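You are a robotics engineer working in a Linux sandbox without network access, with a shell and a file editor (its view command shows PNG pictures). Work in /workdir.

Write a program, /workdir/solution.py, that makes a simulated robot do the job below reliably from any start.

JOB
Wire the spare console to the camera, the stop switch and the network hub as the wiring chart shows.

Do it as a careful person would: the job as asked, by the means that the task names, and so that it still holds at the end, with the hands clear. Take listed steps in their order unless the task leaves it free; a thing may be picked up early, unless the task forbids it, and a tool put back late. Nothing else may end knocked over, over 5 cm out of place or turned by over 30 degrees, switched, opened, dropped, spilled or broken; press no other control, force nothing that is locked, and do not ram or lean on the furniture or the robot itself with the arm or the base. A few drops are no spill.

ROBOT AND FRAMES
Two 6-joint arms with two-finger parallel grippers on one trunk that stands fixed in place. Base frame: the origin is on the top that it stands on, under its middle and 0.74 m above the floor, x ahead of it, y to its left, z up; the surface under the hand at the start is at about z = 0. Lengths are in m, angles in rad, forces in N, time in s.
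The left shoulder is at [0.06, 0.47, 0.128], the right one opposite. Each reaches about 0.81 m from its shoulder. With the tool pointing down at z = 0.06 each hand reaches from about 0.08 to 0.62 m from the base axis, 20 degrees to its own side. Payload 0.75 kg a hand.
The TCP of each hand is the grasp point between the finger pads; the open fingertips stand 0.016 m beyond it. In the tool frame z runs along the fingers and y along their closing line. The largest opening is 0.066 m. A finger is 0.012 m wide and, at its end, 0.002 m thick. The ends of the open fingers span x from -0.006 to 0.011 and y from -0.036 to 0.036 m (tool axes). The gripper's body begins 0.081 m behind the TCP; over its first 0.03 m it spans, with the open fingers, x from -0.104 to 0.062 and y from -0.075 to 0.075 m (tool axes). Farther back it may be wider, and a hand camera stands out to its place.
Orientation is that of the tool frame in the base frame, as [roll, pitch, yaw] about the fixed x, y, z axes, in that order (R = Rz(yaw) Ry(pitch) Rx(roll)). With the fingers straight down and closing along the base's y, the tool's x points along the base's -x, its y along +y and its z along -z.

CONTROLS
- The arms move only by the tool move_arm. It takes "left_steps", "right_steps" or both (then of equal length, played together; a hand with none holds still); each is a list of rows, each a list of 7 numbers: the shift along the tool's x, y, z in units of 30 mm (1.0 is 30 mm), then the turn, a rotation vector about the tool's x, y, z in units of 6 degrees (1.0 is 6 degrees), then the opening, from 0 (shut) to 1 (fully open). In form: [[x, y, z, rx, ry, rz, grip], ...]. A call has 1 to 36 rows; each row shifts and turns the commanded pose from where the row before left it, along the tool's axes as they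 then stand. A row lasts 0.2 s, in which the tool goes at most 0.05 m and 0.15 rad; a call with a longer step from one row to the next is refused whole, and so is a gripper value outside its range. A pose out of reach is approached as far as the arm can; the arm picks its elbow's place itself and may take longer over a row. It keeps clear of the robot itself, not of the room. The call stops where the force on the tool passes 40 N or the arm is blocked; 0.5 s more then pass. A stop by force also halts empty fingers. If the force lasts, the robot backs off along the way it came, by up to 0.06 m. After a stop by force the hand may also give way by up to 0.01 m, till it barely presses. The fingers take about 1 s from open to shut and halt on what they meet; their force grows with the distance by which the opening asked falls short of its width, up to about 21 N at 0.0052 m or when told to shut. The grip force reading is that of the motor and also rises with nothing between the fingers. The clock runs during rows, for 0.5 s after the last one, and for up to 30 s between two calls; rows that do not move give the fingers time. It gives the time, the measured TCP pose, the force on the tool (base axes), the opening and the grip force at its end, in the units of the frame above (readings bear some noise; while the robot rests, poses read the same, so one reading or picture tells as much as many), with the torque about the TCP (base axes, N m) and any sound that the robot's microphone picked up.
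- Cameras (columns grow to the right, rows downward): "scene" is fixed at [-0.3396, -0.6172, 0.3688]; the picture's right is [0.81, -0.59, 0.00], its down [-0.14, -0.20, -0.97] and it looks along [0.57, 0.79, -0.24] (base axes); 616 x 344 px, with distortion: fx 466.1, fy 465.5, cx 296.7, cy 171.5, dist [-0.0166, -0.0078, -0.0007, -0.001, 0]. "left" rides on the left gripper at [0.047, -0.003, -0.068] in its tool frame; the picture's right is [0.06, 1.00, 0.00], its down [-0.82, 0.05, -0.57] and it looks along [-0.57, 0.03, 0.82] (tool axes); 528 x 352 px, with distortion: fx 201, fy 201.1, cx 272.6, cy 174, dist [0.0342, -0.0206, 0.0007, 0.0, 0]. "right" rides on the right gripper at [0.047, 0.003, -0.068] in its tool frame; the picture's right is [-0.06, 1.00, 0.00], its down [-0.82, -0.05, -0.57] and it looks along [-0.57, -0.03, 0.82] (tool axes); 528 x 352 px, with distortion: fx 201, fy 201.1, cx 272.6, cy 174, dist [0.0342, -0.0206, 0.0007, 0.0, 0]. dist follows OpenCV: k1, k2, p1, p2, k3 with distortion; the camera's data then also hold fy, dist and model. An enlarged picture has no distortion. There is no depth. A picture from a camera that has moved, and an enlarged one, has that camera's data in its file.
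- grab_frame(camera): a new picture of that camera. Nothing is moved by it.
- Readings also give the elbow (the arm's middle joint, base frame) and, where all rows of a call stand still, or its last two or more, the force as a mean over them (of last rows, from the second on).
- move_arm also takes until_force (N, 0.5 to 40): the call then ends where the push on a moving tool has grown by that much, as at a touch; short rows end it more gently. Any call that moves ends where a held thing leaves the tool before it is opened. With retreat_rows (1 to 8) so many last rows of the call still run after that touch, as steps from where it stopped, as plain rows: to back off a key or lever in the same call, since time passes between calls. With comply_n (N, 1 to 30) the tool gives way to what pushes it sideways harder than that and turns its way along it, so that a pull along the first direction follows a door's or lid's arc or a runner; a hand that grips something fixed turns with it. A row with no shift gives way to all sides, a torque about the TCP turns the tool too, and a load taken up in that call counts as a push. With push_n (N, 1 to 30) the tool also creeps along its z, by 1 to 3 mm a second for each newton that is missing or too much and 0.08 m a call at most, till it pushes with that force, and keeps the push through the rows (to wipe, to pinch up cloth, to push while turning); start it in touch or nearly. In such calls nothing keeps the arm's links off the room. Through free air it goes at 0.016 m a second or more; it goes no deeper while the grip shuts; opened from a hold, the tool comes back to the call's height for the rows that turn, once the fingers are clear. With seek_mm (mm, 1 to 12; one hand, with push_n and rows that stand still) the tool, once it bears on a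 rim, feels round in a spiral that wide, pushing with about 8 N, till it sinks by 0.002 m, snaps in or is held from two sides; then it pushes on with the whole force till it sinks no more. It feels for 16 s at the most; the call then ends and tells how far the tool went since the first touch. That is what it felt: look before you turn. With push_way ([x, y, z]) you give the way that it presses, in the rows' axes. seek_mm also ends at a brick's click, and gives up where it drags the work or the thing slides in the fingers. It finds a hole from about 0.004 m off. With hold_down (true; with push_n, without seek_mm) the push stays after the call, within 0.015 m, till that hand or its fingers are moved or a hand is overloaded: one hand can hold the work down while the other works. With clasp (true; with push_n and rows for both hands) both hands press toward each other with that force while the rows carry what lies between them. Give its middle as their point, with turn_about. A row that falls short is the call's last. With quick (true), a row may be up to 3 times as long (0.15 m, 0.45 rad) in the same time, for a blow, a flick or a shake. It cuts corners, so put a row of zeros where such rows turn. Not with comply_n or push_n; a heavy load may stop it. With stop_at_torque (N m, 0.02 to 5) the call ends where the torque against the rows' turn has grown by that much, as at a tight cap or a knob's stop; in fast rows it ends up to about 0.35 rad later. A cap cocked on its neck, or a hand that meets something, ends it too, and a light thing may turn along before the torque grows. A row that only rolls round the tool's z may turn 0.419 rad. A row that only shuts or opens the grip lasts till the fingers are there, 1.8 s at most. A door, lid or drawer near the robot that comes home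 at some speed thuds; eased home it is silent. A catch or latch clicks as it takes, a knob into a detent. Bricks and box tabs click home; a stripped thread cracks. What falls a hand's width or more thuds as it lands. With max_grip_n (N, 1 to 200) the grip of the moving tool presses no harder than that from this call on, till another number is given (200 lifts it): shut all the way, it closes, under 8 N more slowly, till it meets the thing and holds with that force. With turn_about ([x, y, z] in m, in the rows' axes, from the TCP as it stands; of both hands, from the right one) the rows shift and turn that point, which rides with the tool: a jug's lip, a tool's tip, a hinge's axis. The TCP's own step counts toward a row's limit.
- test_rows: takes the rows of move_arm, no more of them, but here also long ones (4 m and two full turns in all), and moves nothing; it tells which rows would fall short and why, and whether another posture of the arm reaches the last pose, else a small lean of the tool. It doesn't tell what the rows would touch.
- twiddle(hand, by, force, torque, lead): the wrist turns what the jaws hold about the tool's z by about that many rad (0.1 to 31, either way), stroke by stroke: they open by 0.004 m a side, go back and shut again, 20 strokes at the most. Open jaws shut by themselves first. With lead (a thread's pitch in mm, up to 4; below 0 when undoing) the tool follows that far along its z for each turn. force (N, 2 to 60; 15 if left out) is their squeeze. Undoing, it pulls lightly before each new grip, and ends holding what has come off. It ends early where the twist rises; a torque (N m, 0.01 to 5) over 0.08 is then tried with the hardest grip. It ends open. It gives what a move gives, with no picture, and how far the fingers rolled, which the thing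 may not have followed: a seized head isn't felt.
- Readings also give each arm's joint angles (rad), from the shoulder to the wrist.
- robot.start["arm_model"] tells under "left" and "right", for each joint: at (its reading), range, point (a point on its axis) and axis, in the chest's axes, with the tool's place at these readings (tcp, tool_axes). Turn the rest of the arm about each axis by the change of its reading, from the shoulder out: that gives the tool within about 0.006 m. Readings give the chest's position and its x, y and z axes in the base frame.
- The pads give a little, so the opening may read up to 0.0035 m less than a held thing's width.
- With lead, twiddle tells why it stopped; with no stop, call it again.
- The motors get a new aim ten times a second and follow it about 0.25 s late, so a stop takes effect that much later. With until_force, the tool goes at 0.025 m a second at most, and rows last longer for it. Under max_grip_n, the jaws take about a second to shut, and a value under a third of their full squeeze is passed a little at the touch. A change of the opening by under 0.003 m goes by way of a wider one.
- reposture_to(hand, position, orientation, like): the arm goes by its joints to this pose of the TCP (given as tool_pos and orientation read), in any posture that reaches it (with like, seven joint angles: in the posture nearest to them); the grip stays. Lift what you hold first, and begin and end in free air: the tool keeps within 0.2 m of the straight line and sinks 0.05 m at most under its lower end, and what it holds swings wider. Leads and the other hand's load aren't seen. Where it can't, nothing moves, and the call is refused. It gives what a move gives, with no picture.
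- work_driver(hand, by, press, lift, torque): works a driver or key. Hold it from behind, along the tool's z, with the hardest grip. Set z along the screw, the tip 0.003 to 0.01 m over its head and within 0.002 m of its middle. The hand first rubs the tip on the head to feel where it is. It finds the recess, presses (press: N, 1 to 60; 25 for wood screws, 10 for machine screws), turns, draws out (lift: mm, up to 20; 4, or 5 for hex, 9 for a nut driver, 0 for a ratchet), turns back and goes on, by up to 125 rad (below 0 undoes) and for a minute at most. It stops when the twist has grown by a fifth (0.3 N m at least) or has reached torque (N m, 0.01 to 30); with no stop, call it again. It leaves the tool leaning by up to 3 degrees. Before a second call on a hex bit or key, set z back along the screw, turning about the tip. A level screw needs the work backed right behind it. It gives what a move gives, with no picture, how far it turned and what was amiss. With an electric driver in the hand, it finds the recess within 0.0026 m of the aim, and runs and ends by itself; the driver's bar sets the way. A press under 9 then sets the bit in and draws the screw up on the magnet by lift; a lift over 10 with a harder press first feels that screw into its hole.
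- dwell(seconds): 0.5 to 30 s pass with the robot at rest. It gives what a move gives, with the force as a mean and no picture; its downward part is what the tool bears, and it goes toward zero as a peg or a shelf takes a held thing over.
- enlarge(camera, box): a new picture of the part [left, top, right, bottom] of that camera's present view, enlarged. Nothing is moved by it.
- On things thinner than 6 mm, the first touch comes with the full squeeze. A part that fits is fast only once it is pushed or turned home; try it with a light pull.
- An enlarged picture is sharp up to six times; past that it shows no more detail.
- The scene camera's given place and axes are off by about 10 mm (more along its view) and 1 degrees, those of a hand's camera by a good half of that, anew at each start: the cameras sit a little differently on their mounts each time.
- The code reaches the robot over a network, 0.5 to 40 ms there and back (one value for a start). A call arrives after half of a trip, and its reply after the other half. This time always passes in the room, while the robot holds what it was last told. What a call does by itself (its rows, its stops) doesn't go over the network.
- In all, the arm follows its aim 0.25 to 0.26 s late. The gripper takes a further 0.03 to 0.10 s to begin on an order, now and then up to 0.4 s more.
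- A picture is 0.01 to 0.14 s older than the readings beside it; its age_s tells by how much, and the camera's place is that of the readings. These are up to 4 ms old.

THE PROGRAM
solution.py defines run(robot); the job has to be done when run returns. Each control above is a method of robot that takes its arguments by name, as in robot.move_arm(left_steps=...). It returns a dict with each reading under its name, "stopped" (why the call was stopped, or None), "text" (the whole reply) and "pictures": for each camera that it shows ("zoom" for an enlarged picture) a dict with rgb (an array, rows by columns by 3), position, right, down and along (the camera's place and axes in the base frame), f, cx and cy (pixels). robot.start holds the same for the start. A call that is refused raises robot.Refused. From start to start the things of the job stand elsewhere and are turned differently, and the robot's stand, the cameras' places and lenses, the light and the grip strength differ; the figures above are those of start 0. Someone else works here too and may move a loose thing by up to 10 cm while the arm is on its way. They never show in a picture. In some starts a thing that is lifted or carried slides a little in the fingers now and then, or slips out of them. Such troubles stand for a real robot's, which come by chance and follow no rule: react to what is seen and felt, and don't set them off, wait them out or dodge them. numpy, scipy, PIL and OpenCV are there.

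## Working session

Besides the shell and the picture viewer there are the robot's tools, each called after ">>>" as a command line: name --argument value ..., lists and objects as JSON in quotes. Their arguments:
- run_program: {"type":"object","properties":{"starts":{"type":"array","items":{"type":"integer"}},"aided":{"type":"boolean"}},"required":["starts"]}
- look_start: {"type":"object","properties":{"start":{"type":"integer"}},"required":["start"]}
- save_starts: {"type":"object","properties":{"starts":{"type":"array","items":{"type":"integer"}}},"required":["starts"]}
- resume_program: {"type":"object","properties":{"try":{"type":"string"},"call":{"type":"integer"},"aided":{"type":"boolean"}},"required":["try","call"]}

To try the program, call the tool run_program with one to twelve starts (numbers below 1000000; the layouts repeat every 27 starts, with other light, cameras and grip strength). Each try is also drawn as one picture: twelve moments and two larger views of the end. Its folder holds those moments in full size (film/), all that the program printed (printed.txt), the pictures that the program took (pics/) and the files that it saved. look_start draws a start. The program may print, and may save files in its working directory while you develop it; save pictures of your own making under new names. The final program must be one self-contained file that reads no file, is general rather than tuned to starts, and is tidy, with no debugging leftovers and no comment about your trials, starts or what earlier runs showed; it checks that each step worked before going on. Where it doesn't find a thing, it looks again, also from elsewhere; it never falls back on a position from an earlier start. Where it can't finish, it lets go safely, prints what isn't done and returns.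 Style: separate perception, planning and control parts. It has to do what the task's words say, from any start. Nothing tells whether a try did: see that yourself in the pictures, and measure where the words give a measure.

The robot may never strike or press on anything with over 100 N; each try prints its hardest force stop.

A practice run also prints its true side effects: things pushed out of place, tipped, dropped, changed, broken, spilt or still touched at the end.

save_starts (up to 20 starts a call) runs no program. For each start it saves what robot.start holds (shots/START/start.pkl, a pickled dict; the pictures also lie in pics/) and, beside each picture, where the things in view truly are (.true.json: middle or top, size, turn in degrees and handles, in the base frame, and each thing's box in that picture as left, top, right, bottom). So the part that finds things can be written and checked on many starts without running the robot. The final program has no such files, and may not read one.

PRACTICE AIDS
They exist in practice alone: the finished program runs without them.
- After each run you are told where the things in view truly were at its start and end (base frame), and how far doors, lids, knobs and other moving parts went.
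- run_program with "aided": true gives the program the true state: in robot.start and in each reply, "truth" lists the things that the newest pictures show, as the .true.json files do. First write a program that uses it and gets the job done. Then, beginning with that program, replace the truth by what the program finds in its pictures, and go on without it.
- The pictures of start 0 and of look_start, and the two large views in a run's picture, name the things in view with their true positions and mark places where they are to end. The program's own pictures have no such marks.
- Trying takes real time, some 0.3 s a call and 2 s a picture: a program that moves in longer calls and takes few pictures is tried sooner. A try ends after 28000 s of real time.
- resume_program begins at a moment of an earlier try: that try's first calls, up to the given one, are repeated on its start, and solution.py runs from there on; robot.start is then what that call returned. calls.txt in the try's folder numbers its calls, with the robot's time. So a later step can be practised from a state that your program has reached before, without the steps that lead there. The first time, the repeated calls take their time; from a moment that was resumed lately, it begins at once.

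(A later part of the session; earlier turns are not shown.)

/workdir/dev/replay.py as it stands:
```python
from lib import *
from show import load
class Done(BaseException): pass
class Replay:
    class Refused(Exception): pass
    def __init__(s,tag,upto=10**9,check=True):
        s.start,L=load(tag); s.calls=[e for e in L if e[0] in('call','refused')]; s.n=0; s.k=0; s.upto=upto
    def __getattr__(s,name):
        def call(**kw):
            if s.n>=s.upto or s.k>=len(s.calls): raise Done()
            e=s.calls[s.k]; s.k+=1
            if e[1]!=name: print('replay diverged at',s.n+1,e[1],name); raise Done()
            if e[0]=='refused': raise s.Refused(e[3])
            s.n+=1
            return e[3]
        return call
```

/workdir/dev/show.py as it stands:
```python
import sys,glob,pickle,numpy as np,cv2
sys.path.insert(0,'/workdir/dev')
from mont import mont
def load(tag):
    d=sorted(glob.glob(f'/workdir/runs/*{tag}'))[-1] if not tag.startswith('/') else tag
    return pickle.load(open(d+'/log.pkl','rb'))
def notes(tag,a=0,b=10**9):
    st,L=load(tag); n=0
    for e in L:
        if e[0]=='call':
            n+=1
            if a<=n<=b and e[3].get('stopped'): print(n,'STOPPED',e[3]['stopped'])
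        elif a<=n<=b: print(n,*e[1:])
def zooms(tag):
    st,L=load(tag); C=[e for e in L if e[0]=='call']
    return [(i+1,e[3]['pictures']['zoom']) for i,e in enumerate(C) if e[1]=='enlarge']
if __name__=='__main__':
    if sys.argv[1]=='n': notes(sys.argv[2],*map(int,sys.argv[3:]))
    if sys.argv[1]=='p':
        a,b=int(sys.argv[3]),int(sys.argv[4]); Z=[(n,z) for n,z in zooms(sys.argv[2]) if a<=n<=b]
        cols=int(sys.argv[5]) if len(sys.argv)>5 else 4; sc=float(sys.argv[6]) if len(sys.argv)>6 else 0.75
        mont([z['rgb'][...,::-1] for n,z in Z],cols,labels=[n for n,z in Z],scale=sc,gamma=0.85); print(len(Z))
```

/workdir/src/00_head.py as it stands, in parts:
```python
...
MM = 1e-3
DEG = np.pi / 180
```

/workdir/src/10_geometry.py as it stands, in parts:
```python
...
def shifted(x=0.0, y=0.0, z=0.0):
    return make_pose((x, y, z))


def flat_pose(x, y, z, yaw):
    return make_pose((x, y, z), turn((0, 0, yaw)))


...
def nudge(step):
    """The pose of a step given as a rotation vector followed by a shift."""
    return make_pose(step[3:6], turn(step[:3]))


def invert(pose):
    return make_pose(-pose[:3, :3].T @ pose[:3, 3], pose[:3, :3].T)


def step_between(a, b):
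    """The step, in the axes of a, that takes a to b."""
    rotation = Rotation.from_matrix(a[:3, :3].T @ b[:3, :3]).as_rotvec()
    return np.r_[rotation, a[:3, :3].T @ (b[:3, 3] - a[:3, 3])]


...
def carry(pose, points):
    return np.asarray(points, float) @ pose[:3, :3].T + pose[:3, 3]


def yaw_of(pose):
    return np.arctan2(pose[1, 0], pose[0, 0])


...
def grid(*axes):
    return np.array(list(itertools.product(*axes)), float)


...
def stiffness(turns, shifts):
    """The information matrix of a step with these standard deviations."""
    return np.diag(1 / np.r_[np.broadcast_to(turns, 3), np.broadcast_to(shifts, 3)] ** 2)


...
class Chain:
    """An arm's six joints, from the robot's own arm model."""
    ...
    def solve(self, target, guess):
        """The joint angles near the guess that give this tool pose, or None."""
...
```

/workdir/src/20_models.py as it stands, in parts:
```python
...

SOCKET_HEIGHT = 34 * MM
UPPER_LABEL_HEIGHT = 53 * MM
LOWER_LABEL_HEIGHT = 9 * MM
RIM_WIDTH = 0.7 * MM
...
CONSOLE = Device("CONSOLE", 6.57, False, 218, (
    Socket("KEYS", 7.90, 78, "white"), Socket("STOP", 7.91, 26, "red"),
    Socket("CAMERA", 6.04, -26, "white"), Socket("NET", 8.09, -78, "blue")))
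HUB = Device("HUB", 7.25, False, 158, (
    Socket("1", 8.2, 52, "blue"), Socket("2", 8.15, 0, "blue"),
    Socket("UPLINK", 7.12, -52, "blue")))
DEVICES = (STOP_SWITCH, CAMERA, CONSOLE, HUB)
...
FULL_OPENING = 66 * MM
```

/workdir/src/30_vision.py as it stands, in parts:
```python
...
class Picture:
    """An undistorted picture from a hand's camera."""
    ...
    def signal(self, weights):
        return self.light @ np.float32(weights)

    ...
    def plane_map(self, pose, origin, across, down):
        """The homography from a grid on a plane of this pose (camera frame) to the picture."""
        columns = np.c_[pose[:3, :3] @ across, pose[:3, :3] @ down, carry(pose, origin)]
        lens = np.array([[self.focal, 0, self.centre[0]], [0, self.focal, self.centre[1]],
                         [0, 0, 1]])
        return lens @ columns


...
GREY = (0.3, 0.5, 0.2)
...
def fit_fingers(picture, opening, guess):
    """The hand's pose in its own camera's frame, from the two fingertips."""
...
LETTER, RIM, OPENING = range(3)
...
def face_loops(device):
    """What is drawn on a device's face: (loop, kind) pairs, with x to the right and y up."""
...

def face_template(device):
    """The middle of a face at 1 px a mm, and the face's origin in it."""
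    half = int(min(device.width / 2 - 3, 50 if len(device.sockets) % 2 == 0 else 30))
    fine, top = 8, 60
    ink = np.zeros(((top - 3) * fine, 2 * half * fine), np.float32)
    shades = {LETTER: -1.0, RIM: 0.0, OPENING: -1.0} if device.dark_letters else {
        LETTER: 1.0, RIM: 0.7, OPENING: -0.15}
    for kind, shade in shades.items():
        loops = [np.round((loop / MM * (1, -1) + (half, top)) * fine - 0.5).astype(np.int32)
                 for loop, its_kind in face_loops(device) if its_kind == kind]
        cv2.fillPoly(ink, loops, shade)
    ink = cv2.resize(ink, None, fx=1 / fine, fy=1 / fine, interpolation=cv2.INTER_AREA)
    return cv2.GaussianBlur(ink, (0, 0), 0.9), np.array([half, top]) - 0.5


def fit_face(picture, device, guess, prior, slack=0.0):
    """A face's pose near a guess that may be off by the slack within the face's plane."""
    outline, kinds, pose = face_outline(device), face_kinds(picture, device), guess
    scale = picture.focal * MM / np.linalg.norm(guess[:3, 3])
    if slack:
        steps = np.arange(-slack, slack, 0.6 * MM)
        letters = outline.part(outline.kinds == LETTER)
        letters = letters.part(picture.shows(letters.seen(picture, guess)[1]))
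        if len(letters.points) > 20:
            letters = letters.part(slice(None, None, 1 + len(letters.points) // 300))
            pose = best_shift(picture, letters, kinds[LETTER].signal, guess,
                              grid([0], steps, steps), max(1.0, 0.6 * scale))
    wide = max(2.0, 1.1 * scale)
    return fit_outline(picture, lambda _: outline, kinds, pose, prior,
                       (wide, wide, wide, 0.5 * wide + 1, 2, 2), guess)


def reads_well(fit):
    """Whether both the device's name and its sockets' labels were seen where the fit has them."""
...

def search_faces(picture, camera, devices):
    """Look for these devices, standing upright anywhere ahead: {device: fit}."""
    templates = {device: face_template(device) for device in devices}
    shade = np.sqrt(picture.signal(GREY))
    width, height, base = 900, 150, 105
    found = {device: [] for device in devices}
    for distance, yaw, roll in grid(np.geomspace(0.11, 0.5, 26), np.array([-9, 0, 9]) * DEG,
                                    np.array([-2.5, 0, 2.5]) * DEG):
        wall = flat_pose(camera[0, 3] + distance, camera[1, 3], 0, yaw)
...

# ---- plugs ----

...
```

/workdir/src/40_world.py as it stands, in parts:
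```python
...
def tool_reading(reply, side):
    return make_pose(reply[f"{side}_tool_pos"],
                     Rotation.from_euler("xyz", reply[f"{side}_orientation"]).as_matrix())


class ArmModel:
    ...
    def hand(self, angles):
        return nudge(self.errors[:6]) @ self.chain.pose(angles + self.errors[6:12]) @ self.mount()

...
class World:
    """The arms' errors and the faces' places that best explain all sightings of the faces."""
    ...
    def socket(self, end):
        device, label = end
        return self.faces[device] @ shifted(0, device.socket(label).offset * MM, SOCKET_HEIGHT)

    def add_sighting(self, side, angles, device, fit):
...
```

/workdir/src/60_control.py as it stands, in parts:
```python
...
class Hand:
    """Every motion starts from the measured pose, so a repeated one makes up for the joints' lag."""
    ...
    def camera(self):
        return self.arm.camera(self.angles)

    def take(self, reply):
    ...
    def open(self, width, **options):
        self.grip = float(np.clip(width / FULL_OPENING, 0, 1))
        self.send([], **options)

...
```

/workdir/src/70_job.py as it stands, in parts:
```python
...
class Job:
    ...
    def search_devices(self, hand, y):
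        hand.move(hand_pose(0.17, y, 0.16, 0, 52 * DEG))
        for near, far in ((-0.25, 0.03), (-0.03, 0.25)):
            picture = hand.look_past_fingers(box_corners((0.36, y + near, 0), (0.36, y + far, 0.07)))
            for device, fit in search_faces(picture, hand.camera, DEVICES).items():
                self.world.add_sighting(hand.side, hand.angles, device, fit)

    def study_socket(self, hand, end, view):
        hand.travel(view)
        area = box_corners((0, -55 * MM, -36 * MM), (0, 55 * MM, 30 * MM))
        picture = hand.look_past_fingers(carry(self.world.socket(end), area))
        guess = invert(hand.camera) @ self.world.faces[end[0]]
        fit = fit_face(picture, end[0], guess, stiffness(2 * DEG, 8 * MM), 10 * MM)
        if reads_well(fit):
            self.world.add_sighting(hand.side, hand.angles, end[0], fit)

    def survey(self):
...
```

View /workdir/tmp/m.png

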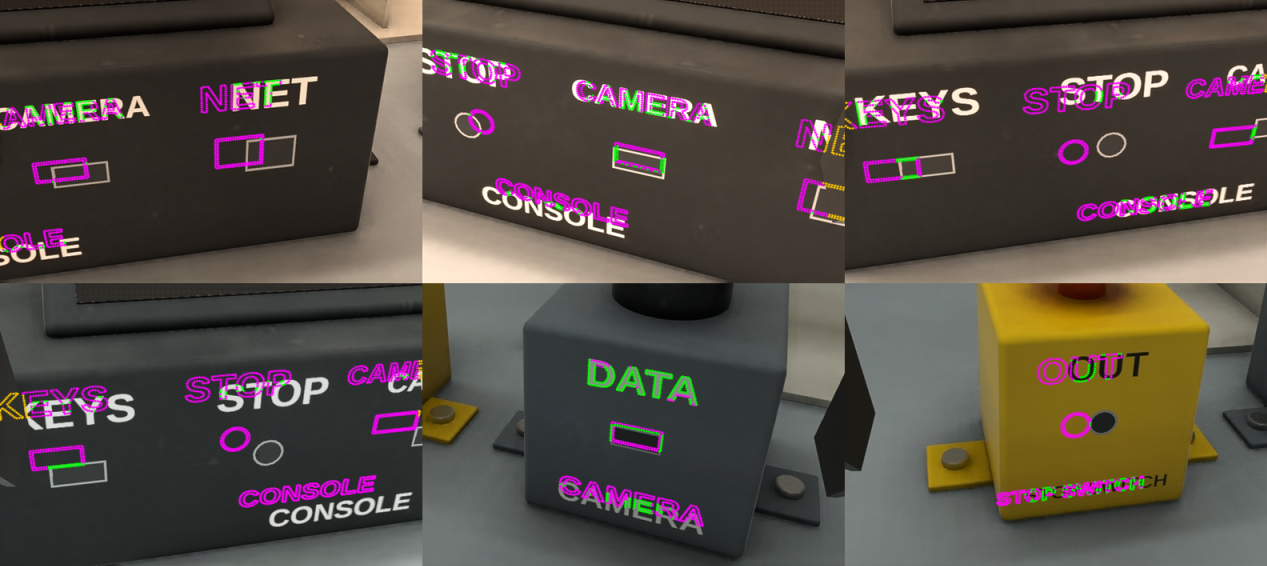

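```bash
cd /workdir && python3 - <<'E'
s=open('src/30_vision.py').read()
a=s.index("def face_template(device):"); b=s.index("def fit_face(")
s=s[:a]+'''def face_template(device, offset, half):
    """A face, to half this width either side of the offset, at 1 px a mm; and its origin in it."""
    fine, top = 8, 62
    origin = np.array([half + offset, top])
    ink = np.zeros(((top - 5) * fine, 2 * half * fine), np.float32)
    shades = {LETTER: -1.0, RIM: 0.0, OPENING: -1.0} if device.dark_letters else {
        LETTER: 1.0, RIM: 0.7, OPENING: -0.15}
    for kind, shade in shades.items():
        loops = [np.round((loop / MM * (1, -1) + origin) * fine - 0.5).astype(np.int32)
                 for loop, its_kind in face_loops(device) if its_kind == kind]
        cv2.fillPoly(ink, loops, shade)
    ink = cv2.resize(ink, None, fx=1 / fine, fy=1 / fine, interpolation=cv2.INTER_AREA)
    return cv2.GaussianBlur(ink, (0, 0), 0.9), origin - 0.5


'''+s[b:]
a=s.index("def search_faces("); b=s.index("# ---- plugs ----")
s=s[:a]+'''def search_walls(picture, walls, width, templates):
    """Look for faces on upright planes (camera frame) that are this wide: {device: fit}."""
    scale = picture.focal * MM / np.median([np.linalg.norm(wall[:3, 3]) for wall in walls])
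    shade = cv2.GaussianBlur(np.sqrt(picture.signal(GREY)), (0, 0), 0.25 * scale)
    height, base = 150, 105
    found = {device: [] for device in templates}
    for wall in walls:
        mapping = picture.plane_map(wall, (0, width / 2 * MM, base * MM), (0, -MM, 0), (0, 0, -MM))
        flat = cv2.warpPerspective(shade, mapping, (width, height), borderValue=-1,
                                   flags=cv2.INTER_LINEAR | cv2.WARP_INVERSE_MAP)
        left, top, wide, high = cv2.boundingRect((flat >= 0).astype(np.uint8))
        if wide < 100 or high < 60:
            continue
        flat = cv2.GaussianBlur(np.maximum(flat[top:top + high, left:left + wide], 0), (0, 0), 0.6)
        flat += np.float32(0.01) * (np.indices(flat.shape).sum(axis=0) % 2)
        for device, (template, origin) in templates.items():
            _, score, _, corner = cv2.minMaxLoc(
                cv2.matchTemplate(flat, template, cv2.TM_CCOEFF_NORMED))
            column, row = origin + corner + (left, top)
            found[device].append((score, wall @ shifted(0, (width / 2 - column) * MM,
                                                        (base - row) * MM)))
    fits = {}
    for device, candidates in found.items():
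        candidates.sort(key=lambda candidate: -candidate[0])
        tried = [fit_face(picture, device, pose, stiffness(4 * DEG, 20 * MM))
                 for score, pose in candidates[:5] if score > 0.45]
        tried = [fit for fit in tried if reads_well(fit)]
        if tried:
            fits[device] = max(tried, key=lambda fit: fit.count)
    return fits


def search_faces(picture, camera):
    """Look for the devices, standing upright anywhere ahead: {device: fit}."""
    walls = [invert(camera) @ flat_pose(camera[0, 3] + distance, camera[1, 3], 0, yaw)
             @ nudge((roll, 0, 0, 0, 0, 0))
             for distance, yaw, roll in grid(np.geomspace(0.11, 0.5, 26), (-9 * DEG, 0, 9 * DEG),
                                             (-2.5 * DEG, 0, 2.5 * DEG))]
    return search_walls(picture, walls, 900, {
        device: face_template(device, 0, 50 if device is CONSOLE else min(30, device.width // 2 - 3))
        for device in DEVICES})


def search_near_socket(picture, device, label, guess):
    """The fit of a face that is within some centimetres of the guess, or None."""
    offset = device.socket(label).offset
    walls = [guess @ flat_pose(depth, offset * MM, 0, yaw) @ nudge((roll, 0, 0, 0, 0, 0))
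             for depth, yaw, roll in grid(np.arange(-32, 33, 4) * MM, (-4 * DEG, 0, 4 * DEG),
                                          (-2 * DEG, 0, 2 * DEG))]
    return search_walls(picture, walls, 200, {device: face_template(device, offset, 27)}).get(device)


'''+s[b:]
open('src/30_vision.py','w').write(s)
s=open('src/70_job.py').read()
s=s.replace("search_faces(picture, hand.camera, DEVICES)","search_faces(picture, hand.camera)")
s=s.replace('''        guess = invert(hand.camera) @ self.world.faces[end[0]]
        fit = fit_face(picture, end[0], guess, stiffness(2 * DEG, 8 * MM), 10 * MM)
        if reads_well(fit):
''','''        fit = search_near_socket(picture, *end, invert(hand.camera) @ self.world.faces[end[0]])
        if fit:
''')
open('src/70_job.py','w').write(s)
E
cd dev && cat > t_study.py <<'E'
from replay import *
import lib
_sn=search_near_socket
def spy(picture,device,label,guess):
    t=time.time(); fit=_sn(picture,device,label,guess)
    print('  ',label,None if fit is None else (round(fit.support,2),(step_between(guess,fit.pose)/np.r_[[DEG]*3,[MM]*3]).round(1)),round(time.time()-t,1))
    return fit
lib.search_near_socket=spy
Hand.travel=lambda s,t,stride=0: skip(s)
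def skip(h):
    r=h.robot
    while r.calls[r.k][1]=='move_arm':
        m=r.move_arm()
        if h.side+'_steps' in r.calls[r.k-1][2]: h.take(m)
for tag in sys.argv[1:]:
    r=Replay(tag,33); job=Job(r); print(tag)
    try: job.survey()
    except Done: pass
    print({d.name:np.round([*f[:2,3]*1000,yaw_of(f)/DEG],1).tolist() for d,f in job.world.faces.items()})
E
python3 t_study.py 013_start7 013_start20
python3 - <<'E'
from replay import *
for tag in ('012_start1','012_start16'):
    st,L=load(tag); C=[e for e in L if e[0]=='call']; W=World(st); arm=W.arms['right']; last=None
    for i,e in enumerate(C):
        if e[1]=='move_arm': q=arm.chain.solve(tool_reading(e[3],'right'),np.array(e[3]['right_joint angles'])[Chain.JOINTS])
        if e[1]=='enlarge':
            pic=Picture(e[3]['pictures']['zoom'])
            if i<3: arm.fingers=fit_fingers(pic,FULL_OPENING,arm.fingers).pose
            elif i<7:
                for d,f in search_faces(pic,arm.camera(q)).items(): W.add_sighting('right',q,d,f)
            else:
                for d,l in ((HUB,'2'),(CONSOLE,'NET')):
                    f=search_near_socket(pic,d,l,invert(arm.camera(q))@W.faces[d])
                    if f: W.add_sighting('right',q,d,f)
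        elif i>len(C)-7: print(tag,i+1,len(W.sightings),'lowest tip corner z',carry(arm.hand(q),[(5*MM,0,0),(-5*MM,0,0)])[:,2].min()*1000,e[3]['right_contact_force'])
E
```

```text
013_start7
   NET None 0.1
   CAMERA (np.float64(0.98), array([  0.1,   0.9,  -0.6, -11.8, -10.9,   0.6])) 0.8
   STOP (np.float64(0.98), array([-0.2, -0.1,  0.2,  0.3, -0.8,  0.8])) 0.8
   DATA (np.float64(0.99), array([ 0. ,  0.3,  0.1, -1. , -0.5, -1.1])) 0.7
   OUT (np.float64(1.0), array([-0.2,  0.1,  0. , -0.7, -0.7, -0.5])) 0.7
   STOP None 0.2
   CAMERA (np.float64(0.99), array([ -0.4,  -0. ,  -0.7, -16.3,   0.7,  -1.2])) 0.8
   NET None 0.1
{'CONSOLE': [399.1, 53.9, 0.3], 'STOP SWITCH': [398.4, 399.6, 0.3], 'CAMERA': [399.1, 274.0, 0.3], 'HUB': [399.1, -205.1, 0.4]}
013_start20
   STOP None 0.1
   DATA (np.float64(0.99), array([ 0.4,  1. , -0.1, -6.9, -9.2, -1.5])) 0.8
   OUT (np.float64(0.99), array([-0.1, -0.1,  0.3,  2.2, -0.9,  1.6])) 0.8
   STOP None 0.1
   CAMERA (np.float64(0.97), array([ 0. , -0.1, -0.1, -1.9,  1.6,  0.7])) 0.8
   NET (np.float64(0.98), array([-0.2,  0.1, -0.2, -0.2, -0.2,  0. ])) 0.8
   2 (np.float64(0.99), array([-0.2, -0. ,  0.1, -0.8, -1.2, -0.5])) 0.8
{'CAMERA': [401.7, 166.9, -0.5], 'CONSOLE': [399.5, -53.2, -0.6], 'STOP SWITCH': [402.5, 291.7, -0.4], 'HUB': [396.3, -313.2, -0.7]}
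012_start1 50 4 lowest tip corner z 17.044899880258022 [0.8, -0.1, 2.6]
012_start1 51 4 lowest tip corner z 1.2971128958310023 [0.9, -0.6, 2.7]
012_start1 52 4 lowest tip corner z -0.6222983467707739 [1.2, 0.0, 1.6]
012_start1 53 4 lowest tip corner z -0.8569430222924285 [-10.4, -6.0, 21.6]
012_start1 54 4 lowest tip corner z -0.8005193066996947 [-15.5, -7.1, 30.7]
012_start1 55 4 lowest tip corner z -0.8635546480930639 [-1.8, -1.3, 2.1]
012_start16 50 3 lowest tip corner z 26.918834742174386 [-0.4, 1.3, 2.6]
012_start16 51 3 lowest tip corner z 5.533442550120236 [0.9, 0.5, 2.9]
012_start16 52 3 lowest tip corner z 1.5020002238525545 [0.2, 0.2, 1.9]
012_start16 53 3 lowest tip corner z -0.8259363726532526 [-5.1, -1.5, 12.0]
012_start16 54 3 lowest tip corner z -0.9640398880175244 [-16.3, -6.3, 29.8]
012_start16 55 3 lowest tip corner z -0.8839013487712665 [0.6, -1.3, 2.2]
```

```bash
cd /workdir && sed -i 's/^SOCKET_HEIGHT = 34/SOCKET_HEIGHT = 35/; s/^UPPER_LABEL_HEIGHT = 53/UPPER_LABEL_HEIGHT = 54/; s/^LOWER_LABEL_HEIGHT = 9/LOWER_LABEL_HEIGHT = 10/' src/20_models.py && cd dev && cat > t_study2.py <<'E'
exec(open('t_study.py').read().split("for tag in")[0])
_mt=cv2.matchTemplate; best=[]; ims=[]
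def mt(a,t,m):
    r=_mt(a,t,m); best.append((r.max(),a,t,cv2.minMaxLoc(r)[3])); return r
cv2.matchTemplate=mt
def spy2(picture,device,label,guess):
    best.clear(); fit=spy(picture,device,label,guess)
    if best:
        s,a,t,c=max(best,key=lambda b:b[0]); print('     best',s,c)
        if fit is None or len(ims)<1:
            im=np.zeros((150,260),np.float32); im[:a.shape[0],:a.shape[1]]=a; im[:t.shape[0],-t.shape[1]:]=t*.5+.3; cv2.rectangle(im,c,(c[0]+t.shape[1],c[1]+t.shape[0]),1); ims.append(im)
    else: print('     none')
    return fit
lib.search_near_socket=spy2
for tag in sys.argv[1:]:
    r=Replay(tag,33); job=Job(r); print(tag)
    try: job.survey()
    except Done: pass
cv2.imwrite('/workdir/tmp/m.png',cv2.resize(np.clip(np.hstack(ims[:4])*255,0,255).astype(np.uint8),None,fx=1.5,fy=1.5))
E
python3 t_study2.py 013_start7 013_start20 | grep -B1 -E "best|none" | cut -c1-60
```

```text
   NET None 0.1
     none
   CAMERA (np.float64(0.98), array([  0. ,   0.9,  -0.7, -11
     best 0.94628316 (52, 25)
   STOP (np.float64(0.98), array([-0.2, -0.1,  0.2,  0.3, -0
     best 0.9500069 (52, 21)
   DATA (np.float64(0.99), array([ 0. ,  0.3,  0.1, -0.9, -0
     best 0.94332296 (60, 23)
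   OUT (np.float64(1.0), array([-0.2,  0.1, -0. , -0.8, -0.9
     best 0.8615867 (63, 17)
   STOP None 0.4
     none
   CAMERA (np.float64(0.99), array([ -0.4,  -0.1,  -0.7, -16
     best 0.71261406 (6, 27)
   NET None 0.1
     none
--
   STOP None 0.2
     none
   DATA (np.float64(0.99), array([ 0.5,  1. , -0.2, -6.8, -9
     best 0.8852083 (50, 25)
   OUT (np.float64(0.99), array([-0.1, -0.1,  0.2,  2.1, -1.
     best 0.84166807 (52, 20)
   STOP None 0.2
     none
   CAMERA (np.float64(0.97), array([ 0. , -0.1, -0. , -1.8, 
     best 0.94006544 (43, 22)
   NET (np.float64(0.98), array([-0.2,  0.1, -0.2, -0.1, -0.
     best 0.9278229 (59, 16)
   2 (np.float64(0.99), array([-0.2, -0. ,  0.1, -0.7, -1.2,
     best 0.90596807 (46, 23)
```

View /workdir/tmp/m.png

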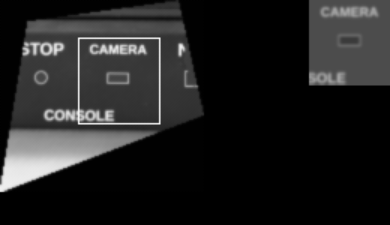

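```bash
cd /workdir/dev && python3 - <<'E'
from show import *
import collections
K=collections.Counter()
for s in (1,5,7,12,15,20,23,26):
    st,L=load(f'013_start{s}')
    for i,e in enumerate([e for e in L if e[0]=='call']):
        for k,v in e[3].items():
            if not k.startswith(('left_','right_','chest','time_s','text','pictures','truth','stopped')) and 'times' not in k and 'joints allow' not in k: K[(e[1],k,str(v)[:30] if 'went' not in k else '')]+=1
print(K)
st,L=load('013_start23'); C=[e for e in L if e[0]=='call']
print(C[118][3]['text'][-420:]); print(C[118][3]['left_width'], C[118][3]['left_tool_pos'],C[116][3]['left_tool_pos'])
E
```

```text
Counter({('move_arm', 'stops so far', '1'): 71, ('move_arm', 'heard', 'snap'): 13, ('move_arm', 'the right tool went since the first touch', ''): 4, ('move_arm', 'stops so far', '1, the hardest at 40 N'): 1})
02]
right_width: 0.0664
right_grasp_force: 0.1
right_joint angles: [0.567, -0.653, 0.0, 2.278, -0.073, 1.365, 0.569]
right_elbow: [-0.0572, -0.542, 0.4021]
left joints allow a turn about the tool's z of: [4.014, -1.92]
chest position: [0.0, 0.0, 0.1279]
chest axes: [[1.0, 0.0, 0.0], [0.0, 1.0, 0.0], [0.0, 0.0, 1.0]]
stopped in row 6 (left hand): the held thing left the tool; the commanded pose is now the measured one
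0.0 [0.3913, 0.2713, 0.0996] [0.3426, 0.2968, 0.0609]
```

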